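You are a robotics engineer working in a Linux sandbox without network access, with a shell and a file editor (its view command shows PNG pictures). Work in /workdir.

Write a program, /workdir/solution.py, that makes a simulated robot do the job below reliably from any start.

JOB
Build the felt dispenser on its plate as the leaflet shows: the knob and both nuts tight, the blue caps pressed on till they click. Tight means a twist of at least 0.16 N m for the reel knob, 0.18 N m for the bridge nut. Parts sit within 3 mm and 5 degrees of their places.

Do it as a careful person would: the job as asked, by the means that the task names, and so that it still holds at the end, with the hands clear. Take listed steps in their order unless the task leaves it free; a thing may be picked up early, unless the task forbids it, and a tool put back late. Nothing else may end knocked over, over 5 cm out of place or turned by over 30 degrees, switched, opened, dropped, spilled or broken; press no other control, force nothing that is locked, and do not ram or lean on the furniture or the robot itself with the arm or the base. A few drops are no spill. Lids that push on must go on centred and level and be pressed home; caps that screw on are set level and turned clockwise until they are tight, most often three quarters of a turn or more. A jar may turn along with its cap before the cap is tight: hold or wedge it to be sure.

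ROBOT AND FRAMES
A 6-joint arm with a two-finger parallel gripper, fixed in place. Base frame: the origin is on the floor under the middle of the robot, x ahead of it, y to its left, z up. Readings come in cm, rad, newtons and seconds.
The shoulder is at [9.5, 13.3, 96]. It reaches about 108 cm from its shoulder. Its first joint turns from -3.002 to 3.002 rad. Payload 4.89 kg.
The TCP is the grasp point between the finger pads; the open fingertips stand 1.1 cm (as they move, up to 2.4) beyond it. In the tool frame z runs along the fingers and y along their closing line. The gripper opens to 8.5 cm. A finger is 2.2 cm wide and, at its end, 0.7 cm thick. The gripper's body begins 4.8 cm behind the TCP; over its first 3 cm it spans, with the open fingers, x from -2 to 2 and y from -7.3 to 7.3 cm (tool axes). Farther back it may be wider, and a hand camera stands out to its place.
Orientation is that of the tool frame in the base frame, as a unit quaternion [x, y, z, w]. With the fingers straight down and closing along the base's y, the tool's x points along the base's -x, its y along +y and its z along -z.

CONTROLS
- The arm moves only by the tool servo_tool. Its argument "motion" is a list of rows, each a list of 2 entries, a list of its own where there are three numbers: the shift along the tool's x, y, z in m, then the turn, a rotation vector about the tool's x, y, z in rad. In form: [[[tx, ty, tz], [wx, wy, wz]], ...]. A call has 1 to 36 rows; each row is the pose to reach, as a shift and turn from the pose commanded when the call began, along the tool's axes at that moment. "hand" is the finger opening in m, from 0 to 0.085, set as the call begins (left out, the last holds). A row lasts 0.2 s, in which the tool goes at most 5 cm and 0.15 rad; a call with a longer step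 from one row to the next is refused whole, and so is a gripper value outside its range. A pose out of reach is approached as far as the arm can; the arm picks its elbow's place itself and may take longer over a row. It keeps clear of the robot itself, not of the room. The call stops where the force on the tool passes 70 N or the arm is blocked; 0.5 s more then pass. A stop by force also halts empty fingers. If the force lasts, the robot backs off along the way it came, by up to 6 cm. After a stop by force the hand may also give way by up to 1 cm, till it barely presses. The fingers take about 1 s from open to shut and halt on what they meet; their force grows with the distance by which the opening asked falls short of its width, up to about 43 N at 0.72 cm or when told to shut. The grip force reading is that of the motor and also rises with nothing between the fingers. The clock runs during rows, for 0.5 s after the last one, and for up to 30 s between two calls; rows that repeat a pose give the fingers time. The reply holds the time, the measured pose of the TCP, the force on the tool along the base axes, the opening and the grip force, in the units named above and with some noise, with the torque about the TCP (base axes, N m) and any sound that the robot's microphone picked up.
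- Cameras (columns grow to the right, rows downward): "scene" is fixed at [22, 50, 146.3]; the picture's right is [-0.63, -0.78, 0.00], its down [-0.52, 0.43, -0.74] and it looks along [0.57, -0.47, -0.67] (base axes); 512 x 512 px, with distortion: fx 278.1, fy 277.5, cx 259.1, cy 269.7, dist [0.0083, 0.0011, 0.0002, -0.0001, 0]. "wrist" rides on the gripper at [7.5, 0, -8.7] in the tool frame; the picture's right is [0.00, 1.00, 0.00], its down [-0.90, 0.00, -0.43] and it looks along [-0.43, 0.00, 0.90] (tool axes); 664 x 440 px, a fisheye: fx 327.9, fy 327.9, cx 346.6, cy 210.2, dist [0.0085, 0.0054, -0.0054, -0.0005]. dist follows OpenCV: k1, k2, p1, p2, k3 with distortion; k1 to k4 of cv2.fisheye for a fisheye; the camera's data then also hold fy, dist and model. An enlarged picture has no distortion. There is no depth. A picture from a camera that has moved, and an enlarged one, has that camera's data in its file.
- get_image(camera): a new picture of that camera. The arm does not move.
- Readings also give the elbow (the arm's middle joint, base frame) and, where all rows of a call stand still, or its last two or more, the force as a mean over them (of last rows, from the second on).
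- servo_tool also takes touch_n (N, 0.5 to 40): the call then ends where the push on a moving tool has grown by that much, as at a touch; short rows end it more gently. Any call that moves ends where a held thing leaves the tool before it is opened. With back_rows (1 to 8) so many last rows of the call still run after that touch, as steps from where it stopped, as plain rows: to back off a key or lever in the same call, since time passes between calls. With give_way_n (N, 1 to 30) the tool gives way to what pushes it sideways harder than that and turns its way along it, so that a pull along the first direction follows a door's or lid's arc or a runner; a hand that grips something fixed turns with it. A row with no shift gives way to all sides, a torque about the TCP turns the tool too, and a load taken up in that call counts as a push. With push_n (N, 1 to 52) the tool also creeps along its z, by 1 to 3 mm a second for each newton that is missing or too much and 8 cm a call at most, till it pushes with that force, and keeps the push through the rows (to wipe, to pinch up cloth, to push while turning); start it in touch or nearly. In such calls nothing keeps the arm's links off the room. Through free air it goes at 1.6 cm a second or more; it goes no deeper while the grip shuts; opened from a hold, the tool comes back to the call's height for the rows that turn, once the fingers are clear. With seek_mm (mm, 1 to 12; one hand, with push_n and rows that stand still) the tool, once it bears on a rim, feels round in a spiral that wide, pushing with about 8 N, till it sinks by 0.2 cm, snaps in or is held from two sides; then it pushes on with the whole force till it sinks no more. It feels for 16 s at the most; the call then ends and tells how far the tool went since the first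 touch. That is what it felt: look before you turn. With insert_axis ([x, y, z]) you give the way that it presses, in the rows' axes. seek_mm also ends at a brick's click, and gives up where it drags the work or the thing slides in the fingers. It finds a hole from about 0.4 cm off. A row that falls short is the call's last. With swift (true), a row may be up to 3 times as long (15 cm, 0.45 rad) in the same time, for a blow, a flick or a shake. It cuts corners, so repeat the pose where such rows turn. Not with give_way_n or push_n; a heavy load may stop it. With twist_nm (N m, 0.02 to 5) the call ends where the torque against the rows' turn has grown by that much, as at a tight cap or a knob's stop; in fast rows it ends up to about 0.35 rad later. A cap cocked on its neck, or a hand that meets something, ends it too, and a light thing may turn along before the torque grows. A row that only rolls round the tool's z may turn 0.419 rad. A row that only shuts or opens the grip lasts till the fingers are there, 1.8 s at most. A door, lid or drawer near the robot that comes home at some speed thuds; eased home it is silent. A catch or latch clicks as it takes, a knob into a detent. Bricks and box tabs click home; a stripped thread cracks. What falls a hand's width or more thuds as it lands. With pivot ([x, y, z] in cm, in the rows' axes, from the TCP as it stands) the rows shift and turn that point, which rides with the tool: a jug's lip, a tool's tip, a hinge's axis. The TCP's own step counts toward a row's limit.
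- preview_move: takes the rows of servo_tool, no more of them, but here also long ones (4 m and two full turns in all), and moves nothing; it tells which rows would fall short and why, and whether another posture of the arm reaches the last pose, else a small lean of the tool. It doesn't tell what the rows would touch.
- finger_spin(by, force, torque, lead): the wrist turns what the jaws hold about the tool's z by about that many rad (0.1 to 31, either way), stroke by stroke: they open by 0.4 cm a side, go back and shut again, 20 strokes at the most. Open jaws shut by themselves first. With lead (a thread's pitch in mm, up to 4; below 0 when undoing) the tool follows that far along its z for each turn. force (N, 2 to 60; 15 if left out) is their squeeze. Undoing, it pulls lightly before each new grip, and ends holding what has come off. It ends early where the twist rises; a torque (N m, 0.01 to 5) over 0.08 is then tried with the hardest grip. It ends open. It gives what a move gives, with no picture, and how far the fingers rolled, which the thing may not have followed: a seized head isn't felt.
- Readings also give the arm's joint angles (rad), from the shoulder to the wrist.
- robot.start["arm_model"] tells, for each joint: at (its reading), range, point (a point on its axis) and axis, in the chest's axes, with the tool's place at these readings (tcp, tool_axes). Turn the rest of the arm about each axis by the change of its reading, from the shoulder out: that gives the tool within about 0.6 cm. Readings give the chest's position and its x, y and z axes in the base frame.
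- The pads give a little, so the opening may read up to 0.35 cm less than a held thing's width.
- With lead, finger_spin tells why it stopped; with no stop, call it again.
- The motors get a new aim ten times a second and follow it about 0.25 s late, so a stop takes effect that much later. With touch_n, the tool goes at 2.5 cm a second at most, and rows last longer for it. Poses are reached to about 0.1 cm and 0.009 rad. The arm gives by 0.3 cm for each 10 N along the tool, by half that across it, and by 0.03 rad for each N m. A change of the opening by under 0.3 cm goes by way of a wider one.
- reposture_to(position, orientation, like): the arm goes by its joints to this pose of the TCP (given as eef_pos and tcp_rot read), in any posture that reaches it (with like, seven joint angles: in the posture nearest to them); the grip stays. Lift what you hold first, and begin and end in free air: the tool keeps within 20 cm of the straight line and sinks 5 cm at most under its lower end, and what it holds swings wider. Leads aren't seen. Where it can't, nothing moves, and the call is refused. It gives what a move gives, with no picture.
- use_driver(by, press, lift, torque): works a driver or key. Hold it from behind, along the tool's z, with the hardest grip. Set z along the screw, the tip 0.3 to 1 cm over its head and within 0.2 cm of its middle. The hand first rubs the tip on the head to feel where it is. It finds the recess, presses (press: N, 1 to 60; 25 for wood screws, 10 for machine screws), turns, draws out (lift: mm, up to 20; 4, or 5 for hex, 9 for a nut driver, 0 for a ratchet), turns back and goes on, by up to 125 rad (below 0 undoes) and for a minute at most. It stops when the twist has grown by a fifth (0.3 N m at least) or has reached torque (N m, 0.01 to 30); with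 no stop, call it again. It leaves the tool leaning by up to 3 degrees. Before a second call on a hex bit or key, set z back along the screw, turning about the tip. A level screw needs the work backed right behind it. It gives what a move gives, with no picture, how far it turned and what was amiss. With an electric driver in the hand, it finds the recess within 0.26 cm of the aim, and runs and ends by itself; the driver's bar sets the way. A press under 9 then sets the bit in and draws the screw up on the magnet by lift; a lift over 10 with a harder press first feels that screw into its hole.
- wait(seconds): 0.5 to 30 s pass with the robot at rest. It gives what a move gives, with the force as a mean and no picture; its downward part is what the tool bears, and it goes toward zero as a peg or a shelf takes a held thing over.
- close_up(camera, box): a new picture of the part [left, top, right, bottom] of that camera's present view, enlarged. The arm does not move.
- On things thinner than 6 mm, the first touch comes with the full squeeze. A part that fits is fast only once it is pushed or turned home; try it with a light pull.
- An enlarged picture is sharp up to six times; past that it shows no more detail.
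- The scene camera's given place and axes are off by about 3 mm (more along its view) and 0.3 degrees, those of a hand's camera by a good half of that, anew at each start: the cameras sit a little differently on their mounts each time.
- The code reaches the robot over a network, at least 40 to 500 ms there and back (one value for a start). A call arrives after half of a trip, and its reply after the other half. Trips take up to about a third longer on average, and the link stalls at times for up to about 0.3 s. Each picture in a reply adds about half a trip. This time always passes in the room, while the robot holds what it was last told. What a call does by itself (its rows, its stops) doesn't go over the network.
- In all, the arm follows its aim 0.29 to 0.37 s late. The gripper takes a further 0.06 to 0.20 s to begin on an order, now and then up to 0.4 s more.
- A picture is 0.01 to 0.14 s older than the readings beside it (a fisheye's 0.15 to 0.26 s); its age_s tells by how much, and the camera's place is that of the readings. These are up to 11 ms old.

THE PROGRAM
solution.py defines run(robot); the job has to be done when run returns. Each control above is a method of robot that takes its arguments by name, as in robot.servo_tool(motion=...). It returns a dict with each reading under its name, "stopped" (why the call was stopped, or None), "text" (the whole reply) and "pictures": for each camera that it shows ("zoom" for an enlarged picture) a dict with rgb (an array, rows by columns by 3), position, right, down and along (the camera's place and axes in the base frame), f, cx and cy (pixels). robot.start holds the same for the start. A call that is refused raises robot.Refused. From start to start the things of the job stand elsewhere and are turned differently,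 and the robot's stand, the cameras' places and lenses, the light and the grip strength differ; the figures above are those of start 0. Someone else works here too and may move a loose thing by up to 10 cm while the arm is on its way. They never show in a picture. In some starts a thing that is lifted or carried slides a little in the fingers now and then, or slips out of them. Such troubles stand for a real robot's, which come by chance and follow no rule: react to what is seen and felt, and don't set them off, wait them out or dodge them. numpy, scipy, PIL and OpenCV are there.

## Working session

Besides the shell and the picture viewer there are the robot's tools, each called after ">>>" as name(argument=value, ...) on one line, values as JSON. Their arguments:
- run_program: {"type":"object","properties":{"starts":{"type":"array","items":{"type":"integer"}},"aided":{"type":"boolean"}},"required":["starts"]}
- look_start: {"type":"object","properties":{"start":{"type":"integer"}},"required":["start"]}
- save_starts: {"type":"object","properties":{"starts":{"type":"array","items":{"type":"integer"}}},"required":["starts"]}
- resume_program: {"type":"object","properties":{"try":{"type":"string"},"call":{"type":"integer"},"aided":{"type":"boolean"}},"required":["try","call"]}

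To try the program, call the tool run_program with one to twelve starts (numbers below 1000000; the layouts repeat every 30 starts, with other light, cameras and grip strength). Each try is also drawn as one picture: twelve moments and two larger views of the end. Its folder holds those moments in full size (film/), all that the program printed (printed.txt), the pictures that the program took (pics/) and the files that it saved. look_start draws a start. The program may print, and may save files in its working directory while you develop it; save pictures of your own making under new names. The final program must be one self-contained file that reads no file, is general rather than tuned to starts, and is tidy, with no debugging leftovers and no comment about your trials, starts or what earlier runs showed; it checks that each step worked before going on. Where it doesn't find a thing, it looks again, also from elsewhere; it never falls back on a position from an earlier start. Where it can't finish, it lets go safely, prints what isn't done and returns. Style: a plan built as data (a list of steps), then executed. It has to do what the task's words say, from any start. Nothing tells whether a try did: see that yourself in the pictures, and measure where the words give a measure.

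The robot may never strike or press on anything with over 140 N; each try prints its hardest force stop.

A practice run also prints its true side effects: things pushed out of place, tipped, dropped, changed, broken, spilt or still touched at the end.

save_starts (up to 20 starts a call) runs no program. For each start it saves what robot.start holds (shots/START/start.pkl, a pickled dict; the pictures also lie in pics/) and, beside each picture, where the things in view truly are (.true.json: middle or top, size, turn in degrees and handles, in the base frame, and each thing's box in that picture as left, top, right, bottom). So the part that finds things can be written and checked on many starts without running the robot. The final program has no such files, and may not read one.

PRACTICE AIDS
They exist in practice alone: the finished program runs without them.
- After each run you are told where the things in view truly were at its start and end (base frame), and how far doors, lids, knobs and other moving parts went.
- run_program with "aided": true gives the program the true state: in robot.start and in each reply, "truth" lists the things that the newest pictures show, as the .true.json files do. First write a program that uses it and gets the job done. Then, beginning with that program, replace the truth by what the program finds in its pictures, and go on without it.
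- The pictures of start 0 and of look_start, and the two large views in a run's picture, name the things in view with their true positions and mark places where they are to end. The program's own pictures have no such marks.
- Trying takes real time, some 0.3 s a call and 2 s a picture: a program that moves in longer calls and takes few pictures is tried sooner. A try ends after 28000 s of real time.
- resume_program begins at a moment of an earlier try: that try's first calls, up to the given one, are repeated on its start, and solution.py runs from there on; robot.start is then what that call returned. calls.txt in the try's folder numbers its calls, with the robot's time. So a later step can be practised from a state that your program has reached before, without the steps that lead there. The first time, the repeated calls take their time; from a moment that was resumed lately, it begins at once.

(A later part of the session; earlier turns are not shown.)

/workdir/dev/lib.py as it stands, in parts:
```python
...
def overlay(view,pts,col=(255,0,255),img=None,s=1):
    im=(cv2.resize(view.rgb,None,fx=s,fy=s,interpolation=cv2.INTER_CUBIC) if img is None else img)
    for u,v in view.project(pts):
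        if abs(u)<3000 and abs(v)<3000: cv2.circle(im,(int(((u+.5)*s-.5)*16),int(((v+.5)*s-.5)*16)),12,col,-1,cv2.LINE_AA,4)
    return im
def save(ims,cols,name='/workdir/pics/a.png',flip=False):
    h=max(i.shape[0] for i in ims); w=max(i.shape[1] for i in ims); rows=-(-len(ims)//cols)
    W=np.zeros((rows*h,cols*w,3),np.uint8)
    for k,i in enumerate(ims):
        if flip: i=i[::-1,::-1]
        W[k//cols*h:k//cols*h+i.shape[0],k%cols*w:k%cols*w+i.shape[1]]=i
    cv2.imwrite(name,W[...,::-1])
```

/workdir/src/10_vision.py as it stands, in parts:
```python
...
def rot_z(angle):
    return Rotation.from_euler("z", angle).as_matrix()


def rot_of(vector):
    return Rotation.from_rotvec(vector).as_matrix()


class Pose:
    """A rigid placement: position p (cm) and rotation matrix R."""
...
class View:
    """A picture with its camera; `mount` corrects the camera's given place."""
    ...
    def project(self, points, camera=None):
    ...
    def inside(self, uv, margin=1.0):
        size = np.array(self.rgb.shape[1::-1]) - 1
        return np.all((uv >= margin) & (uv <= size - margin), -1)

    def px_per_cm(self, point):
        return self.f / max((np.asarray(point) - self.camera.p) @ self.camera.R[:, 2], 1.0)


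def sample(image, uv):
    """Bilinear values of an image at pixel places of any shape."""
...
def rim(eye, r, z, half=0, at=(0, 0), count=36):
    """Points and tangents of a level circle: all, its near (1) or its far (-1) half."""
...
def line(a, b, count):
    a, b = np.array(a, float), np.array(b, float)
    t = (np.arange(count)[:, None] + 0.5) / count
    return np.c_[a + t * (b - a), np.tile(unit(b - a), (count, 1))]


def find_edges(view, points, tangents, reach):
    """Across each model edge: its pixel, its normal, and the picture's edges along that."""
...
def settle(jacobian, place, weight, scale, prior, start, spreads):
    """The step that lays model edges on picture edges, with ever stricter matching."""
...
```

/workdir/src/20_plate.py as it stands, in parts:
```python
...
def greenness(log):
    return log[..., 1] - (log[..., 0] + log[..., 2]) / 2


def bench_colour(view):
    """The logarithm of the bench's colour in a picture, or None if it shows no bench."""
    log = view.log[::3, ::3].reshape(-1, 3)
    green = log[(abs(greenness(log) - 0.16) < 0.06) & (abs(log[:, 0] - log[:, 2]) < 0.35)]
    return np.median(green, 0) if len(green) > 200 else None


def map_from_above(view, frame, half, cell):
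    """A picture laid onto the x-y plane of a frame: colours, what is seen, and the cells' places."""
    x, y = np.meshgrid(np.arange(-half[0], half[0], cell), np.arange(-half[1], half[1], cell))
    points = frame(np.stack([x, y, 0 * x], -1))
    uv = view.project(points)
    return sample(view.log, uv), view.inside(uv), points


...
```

View /workdir/pics/a.png

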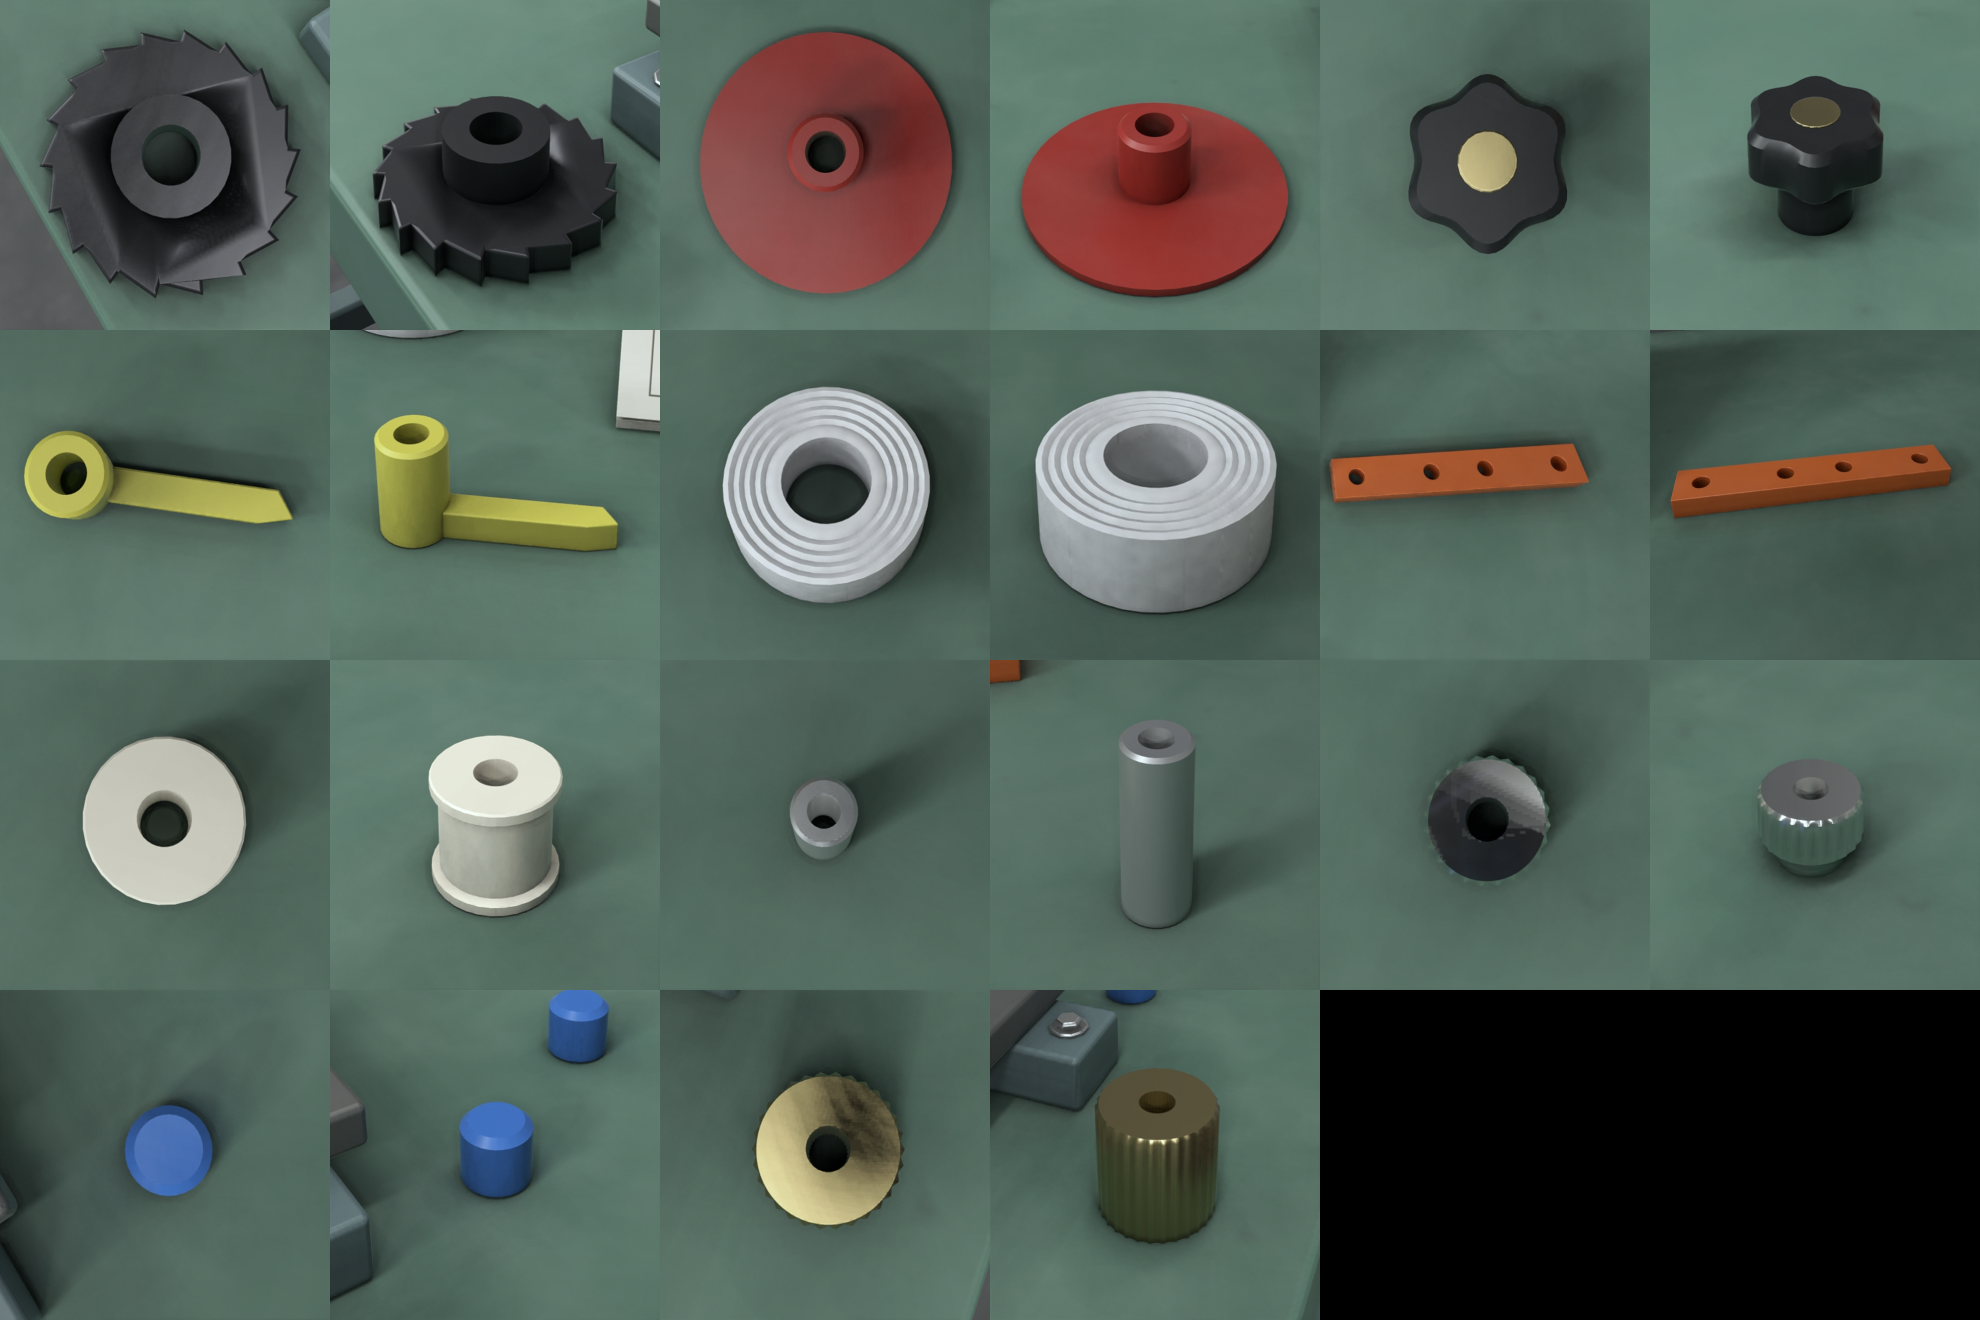

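View /workdir/pics/b.png

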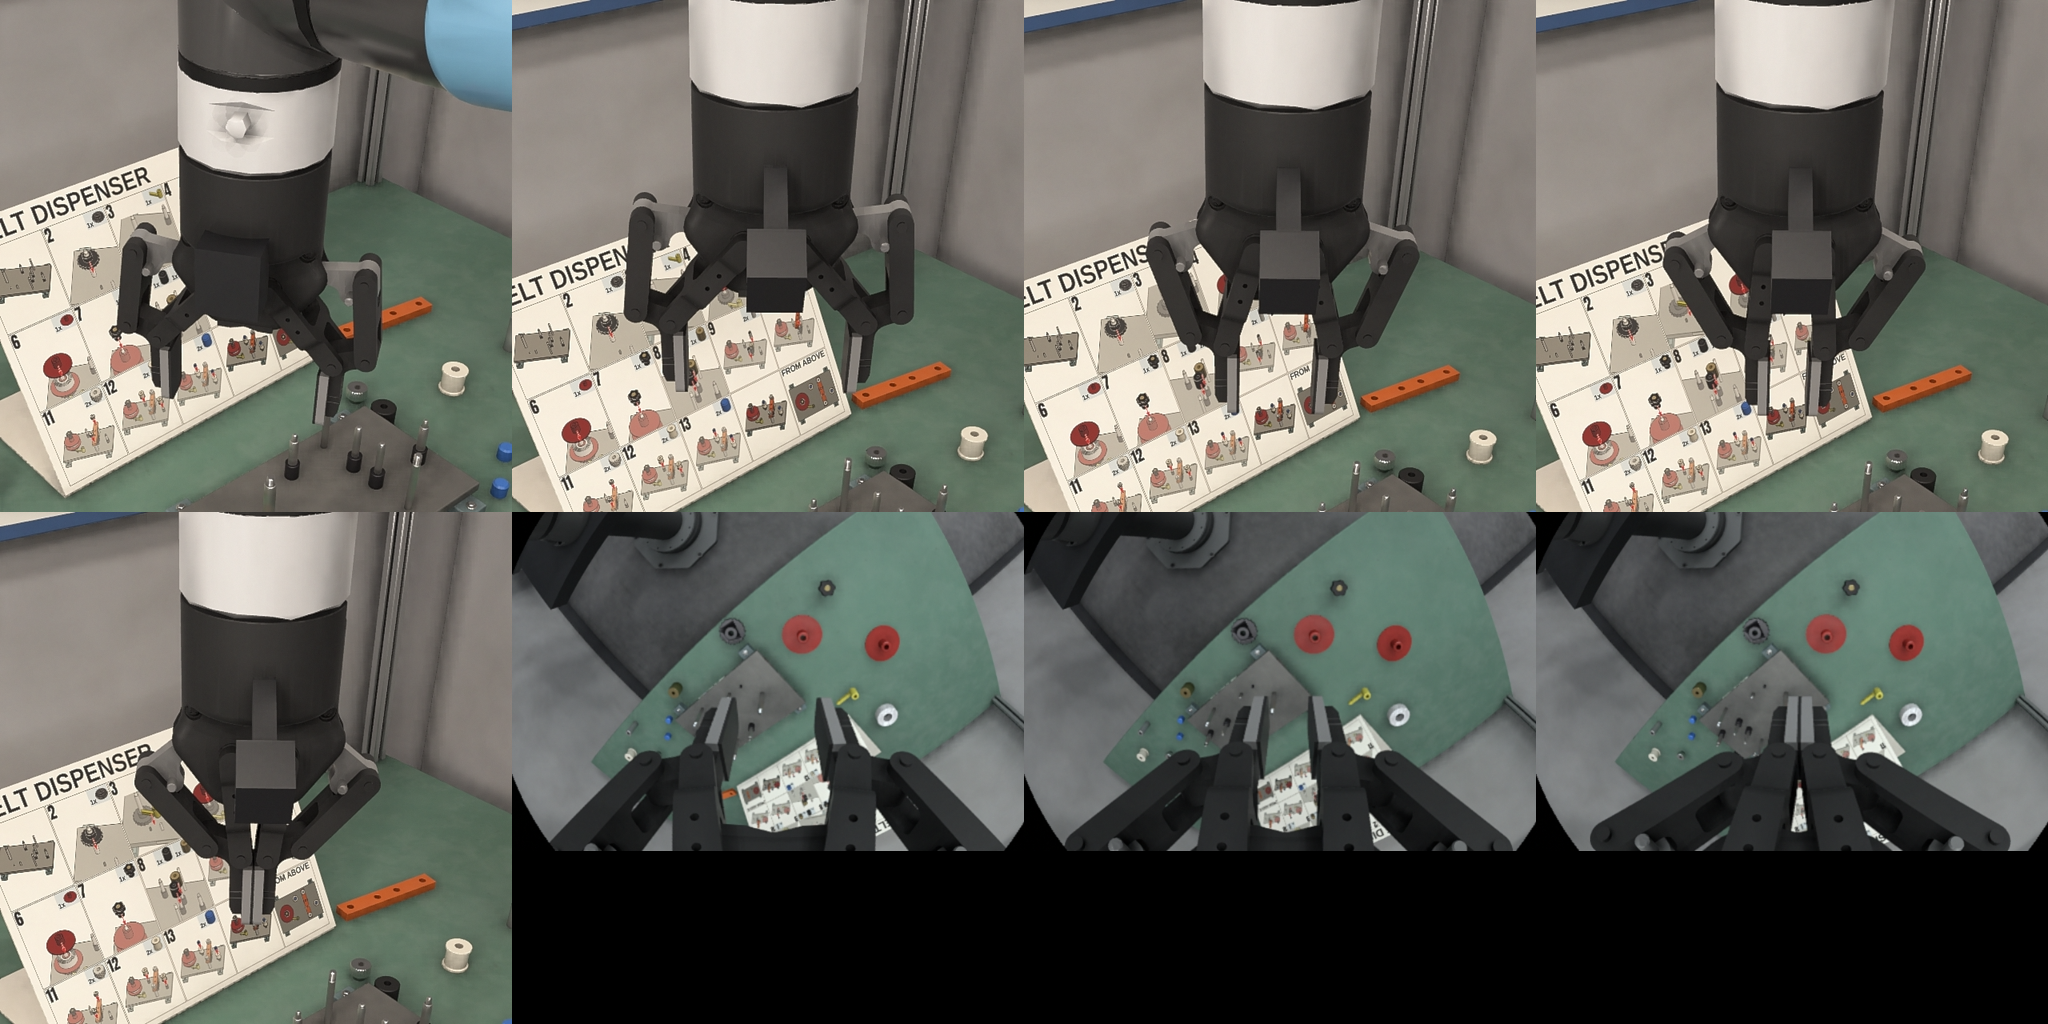

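```bash
cd /workdir; cat > dev/pg.py <<'E'
import sys; sys.path.insert(0,'dev'); from lib import *
L=pickle.load(open('runs/008_start0/log.pkl','rb'))
mount=Pose([0.11,0.007,0.23],rot_of([-0.0035,0.0007,0.0015]))
M={'ratchet':([54.3,7.7],[(1.25,2,0),(.62,2,0),(1.25,.8,1)]),
'flange':([64.7,18.6],[(4.4,.3,-1),(4.4,.3,1),(1.0,2.6,0),(.62,2.6,0),(1.2,.3,1),(1.2,2.4,1)]),
'knob':([59.6,28.8],[(.55,2.9,0),(1.0,0,1)]),
'pawl':([84.0-.15,17.4+2.1],[(.42,2.8,0),(.9,2.65,1),(.9,0,1),(.75,2.8,0)]),
'felt':([95.9,23],[(2.9,2.2,-1),(2.9,2.2,1),(1.25,2.2,0),(2.9,0,1)]),
'guide':([75.4,-33.2],[(1.5,3,-1),(.52,3,0),(1.5,0,1),(1.5,2.7,1)]),
'spacer':([76.2,-45.8],[(.8,5,0),(.42,5,0),(.9,0,1),(.9,4.9,1)]),
'nut':([65.5,-37.2],[(1.2,2,0),(.4,2,0),(1.3,.7,1),(.85,0,1)]),
'cap':([59.8,-22.5],[(.7,1.7,0),(.9,1.5,1),(.9,0,1)]),
'knurled':([55.2,-13],[(1.42,3,0),(.42,3,0),(1.5,0,1)])}
ims=[]
for n,(c,C) in M.items():
    x=np.r_[c[0],c[1]+.07,np.array([k[:2] for k in C]).ravel()].astype(float)
    def model(x,eye):
        return np.vstack([rim(eye,x[2+2*i],x[3+2*i]+73.95,k[2],x[:2],60) for i,k in enumerate(C)])
    for sp in([.12,.06],[.06,.03],[.03,.01]):
        R=[]
        for p in L['parts'][n]:
            v=View(p,mount); E=model(x,v.camera.p); uv,nm,pl,wt=find_edges(v,E[:,:3],E[:,3:],14)
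            J=np.array([((v.project(model(x+1e-4*e,v.camera.p)[:,:3])-uv)*nm).sum(1)/1e-4 for e in np.eye(len(x))]).T
            R.append((J,pl,wt,np.full(len(E),v.px_per_cm(E[0,:3]))))
        pr=np.r_[.3,.3,np.tile([.03,.01],len(C))]
        st,h=settle(*map(np.concatenate,zip(*R)),pr,0*pr,sp); x+=st
    print(n,x[:2].round(2),x[2:].reshape(-1,2).round(2).tolist())
    v=View(L['parts'][n][1],mount); ims.append(cv2.resize(overlay(v,model(x,v.camera.p)[:,:3])[90:-90,90:-90],(360,360),interpolation=cv2.INTER_AREA))
# ortho views
def ortho(n,k,c,z,yaw,half,s):
    v=View(L['parts'][n][k],mount); log,_,_=map_from_above(v,Pose([*c,73.95+z],rot_z(yaw)),half,1/s); im=(np.exp(log)-10).clip(0,255).astype(np.uint8)[::-1].copy()
    for t in np.arange(-10,10.1,1):
        cv2.line(im,(int((t+half[0])*s),0),(int((t+half[0])*s),999),(255,255,255),1); cv2.line(im,(0,int((t+half[1])*s)),(1999,int((t+half[1])*s)),(255,255,255),1)
    return im
save(ims,5,flip=True)
save([ortho('pawl',0,[84-.15,17.4+2.17],.8,np.radians(-86),(6,2),100),ortho('bar',0,[90.7,-37.03],1.2,np.radians(82),(8,2),75),ortho('knob',0,[59.6,28.87],2.7,np.radians(-120),(6,2),100)],1,'pics/b.png')
E
python3 dev/pg.py
```

```text
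ratchet [54.32  7.75] [[1.3, 1.93], [0.63, 1.93], [1.33, 0.77]]
flange [64.76 18.7 ] [[4.41, 0.23], [4.41, 0.24], [1.05, 2.51], [0.62, 2.5], [1.25, 0.3], [1.2, 2.34]]
knob [59.57 28.87] [[0.58, 2.92], [0.96, -0.01]]
pawl [83.93 19.62] [[0.43, 2.76], [0.92, 2.67], [0.91, -0.01], [0.81, 2.76]]
felt [95.95 23.04] [[2.89, 2.09], [2.91, 2.09], [1.26, 2.15], [2.9, 0.0]]
guide [ 75.44 -33.11] [[1.59, 2.95], [0.53, 2.98], [1.7, 0.09], [1.61, 2.69]]
spacer [ 76.11 -45.7 ] [[0.9, 4.9], [0.44, 4.99], [0.89, 0.02], [0.9, 4.89]]
nut [ 65.59 -37.12] [[1.2, 1.97], [0.43, 1.97], [1.24, 0.7], [0.89, 0.0]]
cap [ 59.85 -22.47] [[0.7, 1.67], [0.91, 1.47], [0.93, 0.08]]
knurled [ 55.21 -13.  ] [[1.4, 2.99], [0.43, 2.99], [1.52, 0.06]]
```

View /workdir/pics/a.png

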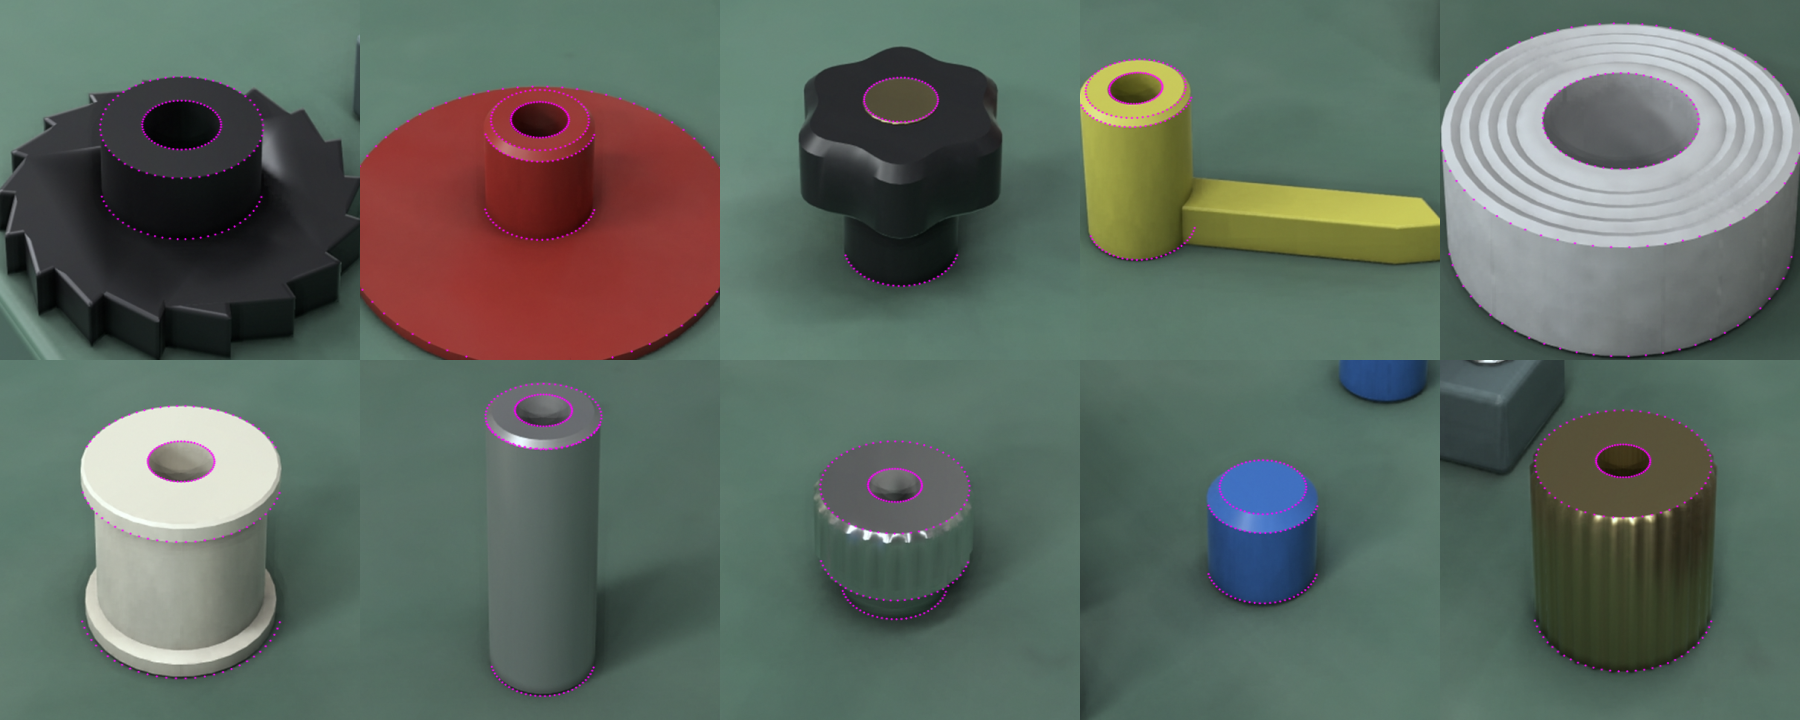

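View /workdir/pics/b.png

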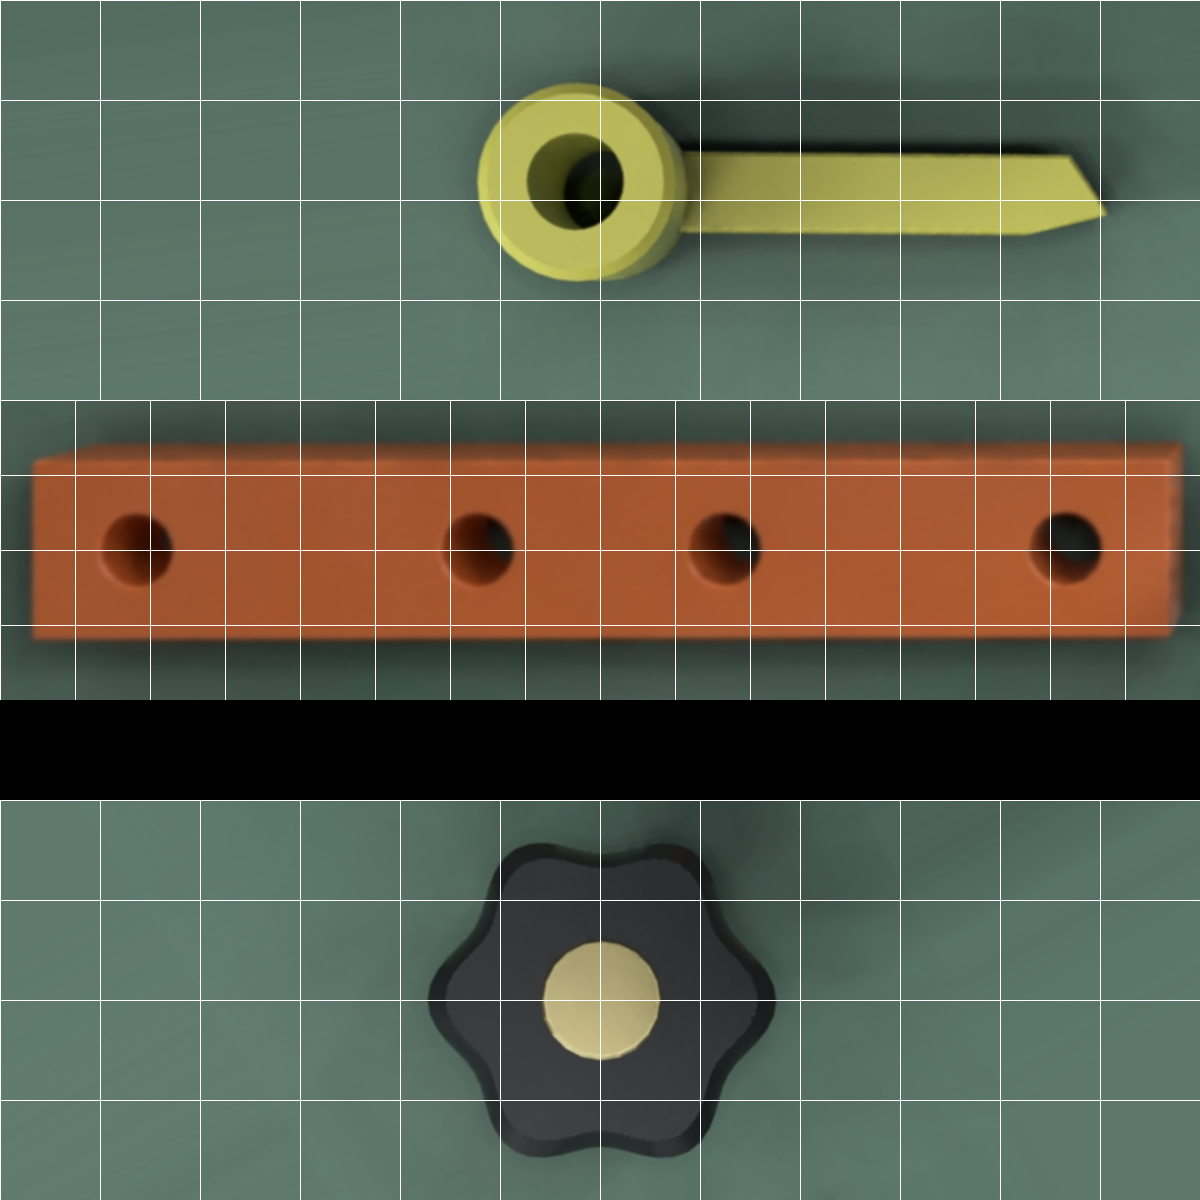

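```bash
cd /workdir; python3 - <<'E'
import cv2,numpy as np
im=cv2.imread('runs/005_start0/pics/007_zoom.png')[::-1,::-1].copy()
src=np.float32([(1451-1328,228),(1765-1328,221.5),(1775.5-1328,412),(1458-1328,420)])
s=60; W,H=28.8*s,16.8*s
M=cv2.getPerspectiveTransform(src,np.float32([(0,0),(W,0),(W,H),(0,H)]))
o=cv2.warpPerspective(im,M,(int(W),int(H)),flags=cv2.INTER_CUBIC)
o=cv2.convertScaleAbs(o,alpha=1.7)
P=lambda u,v:(int((u+14.4)*s),int((8.4-v)*s))
for u,v in[(-2.7,-4.8),(-6.19,-4.59),(-8.5,0)]: cv2.circle(o,P(u,v),4,(255,0,255),-1)
for a,c in((160,(255,0,0)),(165,(0,0,255))):
    t=np.radians(a); cv2.line(o,P(-2.7,-4.8),P(-2.7+6*np.cos(t),-4.8+6*np.sin(t)),c,1)
o=o[int(10*s):int(15.5*s),int(5*s):int(14*s)]
cv2.imwrite('pics/a.png',cv2.resize(o,None,fx=1.6,fy=1.6))
E
```

```text
(no output)
```

View /workdir/pics/a.png

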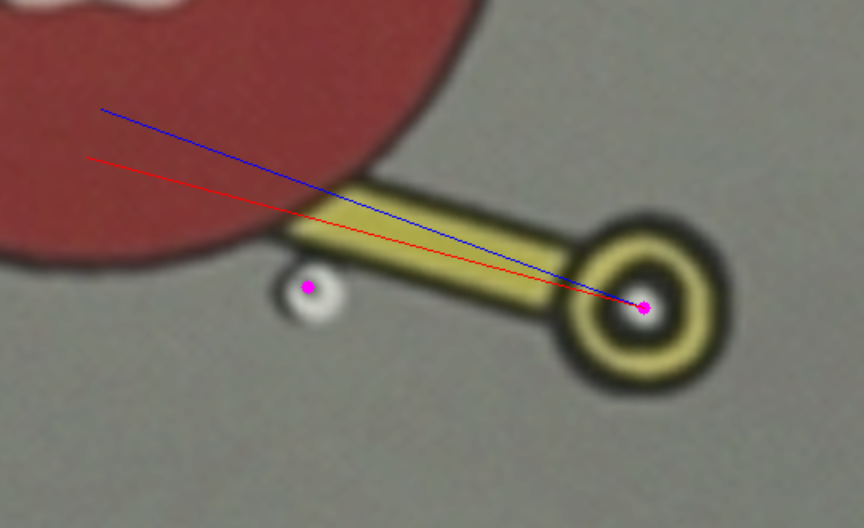

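>>> save_starts(starts=[30,31,32,33,34,35,36,37,38,39,40,41,42,43,44,45,46,47,48,49])

```text
shots/30: start.pkl, pics/000_scene.true.json, pics/000_wrist.true.json
shots/31: start.pkl, pics/000_scene.true.json, pics/000_wrist.true.json
shots/32: start.pkl, pics/000_scene.true.json, pics/000_wrist.true.json
shots/33: start.pkl, pics/000_scene.true.json, pics/000_wrist.true.json
shots/34: start.pkl, pics/000_scene.true.json, pics/000_wrist.true.json
shots/35: start.pkl, pics/000_scene.true.json, pics/000_wrist.true.json
shots/36: start.pkl, pics/000_scene.true.json, pics/000_wrist.true.json
shots/37: start.pkl, pics/000_scene.true.json, pics/000_wrist.true.json
shots/38: start.pkl, pics/000_scene.true.json, pics/000_wrist.true.json
shots/39: start.pkl, pics/000_scene.true.json, pics/000_wrist.true.json
shots/40: start.pkl, pics/000_scene.true.json, pics/000_wrist.true.json
shots/41: start.pkl, pics/000_scene.true.json, pics/000_wrist.true.json
shots/42: start.pkl, pics/000_scene.true.json, pics/000_wrist.true.json
shots/43: start.pkl, pics/000_scene.true.json, pics/000_wrist.true.json
shots/44: start.pkl, pics/000_scene.true.json, pics/000_wrist.true.json
shots/45: start.pkl, pics/000_scene.true.json, pics/000_wrist.true.json
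shots/46: start.pkl, pics/000_scene.true.json, pics/000_wrist.true.json
shots/47: start.pkl, pics/000_scene.true.json, pics/000_wrist.true.json
shots/48: start.pkl, pics/000_scene.true.json, pics/000_wrist.true.json
shots/49: start.pkl, pics/000_scene.true.json, pics/000_wrist.true.json
```

>>> save_starts(starts=[50,51,52,53,54,55,56,57,58,59,60,61,62,63,64,65,66,67,68,69])

```text
shots/50: start.pkl, pics/000_scene.true.json, pics/000_wrist.true.json
shots/51: start.pkl, pics/000_scene.true.json, pics/000_wrist.true.json
shots/52: start.pkl, pics/000_scene.true.json, pics/000_wrist.true.json
shots/53: start.pkl, pics/000_scene.true.json, pics/000_wrist.true.json
shots/54: start.pkl, pics/000_scene.true.json, pics/000_wrist.true.json
shots/55: start.pkl, pics/000_scene.true.json, pics/000_wrist.true.json
shots/56: start.pkl, pics/000_scene.true.json, pics/000_wrist.true.json
shots/57: start.pkl, pics/000_scene.true.json, pics/000_wrist.true.json
shots/58: start.pkl, pics/000_scene.true.json, pics/000_wrist.true.json
shots/59: start.pkl, pics/000_scene.true.json, pics/000_wrist.true.json
shots/60: start.pkl, pics/000_scene.true.json, pics/000_wrist.true.json
shots/61: start.pkl, pics/000_scene.true.json, pics/000_wrist.true.json
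shots/62: start.pkl, pics/000_scene.true.json, pics/000_wrist.true.json
shots/63: start.pkl, pics/000_scene.true.json, pics/000_wrist.true.json
shots/64: start.pkl, pics/000_scene.true.json, pics/000_wrist.true.json
shots/65: start.pkl, pics/000_scene.true.json, pics/000_wrist.true.json
shots/66: start.pkl, pics/000_scene.true.json, pics/000_wrist.true.json
shots/67: start.pkl, pics/000_scene.true.json, pics/000_wrist.true.json
shots/68: start.pkl, pics/000_scene.true.json, pics/000_wrist.true.json
shots/69: start.pkl, pics/000_scene.true.json, pics/000_wrist.true.json
```

```bash
cd /workdir; cat > dev/col.py <<'E'
import sys,json,collections,colorsys; sys.path.insert(0,'dev'); from lib import *
RR={'ratchet wheel':(1.9,.8),'reel flange':(2.8,.3),'felt reel':(2.1,2.2),'guide roller':(1.0,3),'spacer':(.62,5),'knurled roller':(.95,3),'pinch roller':(.95,3),'bridge bar':(.6,1.2),'reel knob':(1.05,2.9),'axle cap':(.3,1.7),'bridge nut':(.8,2),'pawl':(0,.8)}
D=collections.defaultdict(list)
def add(v,things,fisheye):
    b=bench_colour(v)
    for t in things:
        r,z=RR[t['name']]; c=np.array([*t['centre'][:2],74+z]); a=np.arange(8)*np.pi/4
        uv=v.project(c+np.c_[r*np.cos(a),r*np.sin(a),0*a])
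        if not v.inside(uv,8).all() or (fisheye and uv[:,1].max()>245): continue
        if fisheye and t['name'] in('spacer','bridge nut','axle cap','pawl') and v.px_per_cm(c)<7: continue
        D[t['name']].append(np.median(sample(v.log,uv),0)-b)
    log=v.log[20:240:9,100:560:9].reshape(-1,3)-b; g=log[greenness(log)>-.07]; D['bench']+=list(g[::60])
for i in range(70):
    s=pickle.load(open(f'shots/{i}/start.pkl','rb')); add(View(s['pictures']['wrist']),json.load(open(f'shots/{i}/pics/000_wrist.true.json'))['things'],1)
for i in(0,1,2,3,5,13):
    th={}
    for c in('scene','wrist'):
        for t in json.load(open(f'shots/{i}/pics/000_{c}.true.json'))['things']: th[(t['name'],tuple(t['centre']))]=t
    for p in pickle.load(open(f'runs/007_start{i}/log.pkl','rb'))['sur']: add(View(p),th.values(),0)
for k,d in D.items():
    d=np.array(d); f=np.c_[d.mean(1),greenness(d),d[:,0]-d[:,2]]
    print(f'{k:15s}',len(d),*[n+str(np.percentile(f[:,j],[1,10,50,90,99]).round(2).tolist()) for j,n in enumerate(('L','G','W'))])
E
python3 dev/col.py
```

```text
ratchet wheel   46 L[-1.08, -0.91, -0.66, -0.38, -0.13] G[-0.19, -0.18, -0.17, -0.17, -0.16] W[0.07, 0.07, 0.08, 0.09, 0.09]
reel flange     85 L[-0.37, -0.34, -0.23, -0.0, 0.1] G[-0.58, -0.56, -0.53, -0.43, -0.38] W[0.6, 0.72, 0.96, 1.06, 1.08]
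guide roller    110 L[0.47, 0.56, 0.68, 0.79, 0.85] G[-0.15, -0.14, -0.13, -0.13, -0.1] W[0.06, 0.12, 0.18, 0.19, 0.2]
spacer          92 L[-0.37, -0.05, 0.16, 0.55, 0.84] G[-0.17, -0.15, -0.13, -0.08, -0.05] W[-0.01, 0.04, 0.08, 0.1, 0.12]
knurled roller  51 L[-0.49, -0.45, -0.19, 0.71, 0.85] G[-0.08, -0.05, -0.04, -0.03, -0.02] W[0.25, 0.43, 0.47, 0.51, 0.54]
reel knob       37 L[-0.89, -0.8, -0.56, -0.25, -0.12] G[-0.17, -0.16, -0.13, -0.09, -0.06] W[0.07, 0.08, 0.1, 0.18, 0.19]
axle cap        89 L[-0.09, -0.02, 0.05, 0.28, 0.4] G[-0.22, -0.21, -0.17, -0.15, -0.12] W[-0.86, -0.81, -0.7, -0.48, -0.37]
bridge nut      48 L[-0.25, -0.14, -0.03, 0.32, 0.9] G[-0.17, -0.15, -0.14, -0.12, -0.09] W[0.07, 0.09, 0.11, 0.12, 0.13]
bench           1495 L[-0.71, -0.16, 0.02, 0.11, 0.18] G[-0.06, -0.02, -0.0, 0.01, 0.02] W[-0.03, -0.01, 0.0, 0.02, 0.09]
pinch roller    53 L[-0.92, -0.84, -0.72, -0.48, -0.43] G[-0.16, -0.15, -0.15, -0.12, -0.08] W[0.07, 0.09, 0.1, 0.11, 0.12]
pawl            47 L[-0.08, 0.18, 0.32, 0.44, 0.52] G[0.05, 0.07, 0.13, 0.18, 0.23] W[0.34, 0.56, 0.71, 0.84, 0.92]
bridge bar      44 L[-0.14, -0.09, -0.03, 0.12, 0.22] G[-0.25, -0.22, -0.19, -0.17, -0.14] W[0.92, 1.1, 1.27, 1.31, 1.32]
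felt reel       27 L[0.55, 0.58, 0.64, 0.73, 0.78] G[-0.17, -0.16, -0.16, -0.15, -0.15] W[0.07, 0.08, 0.09, 0.1, 0.12]
```

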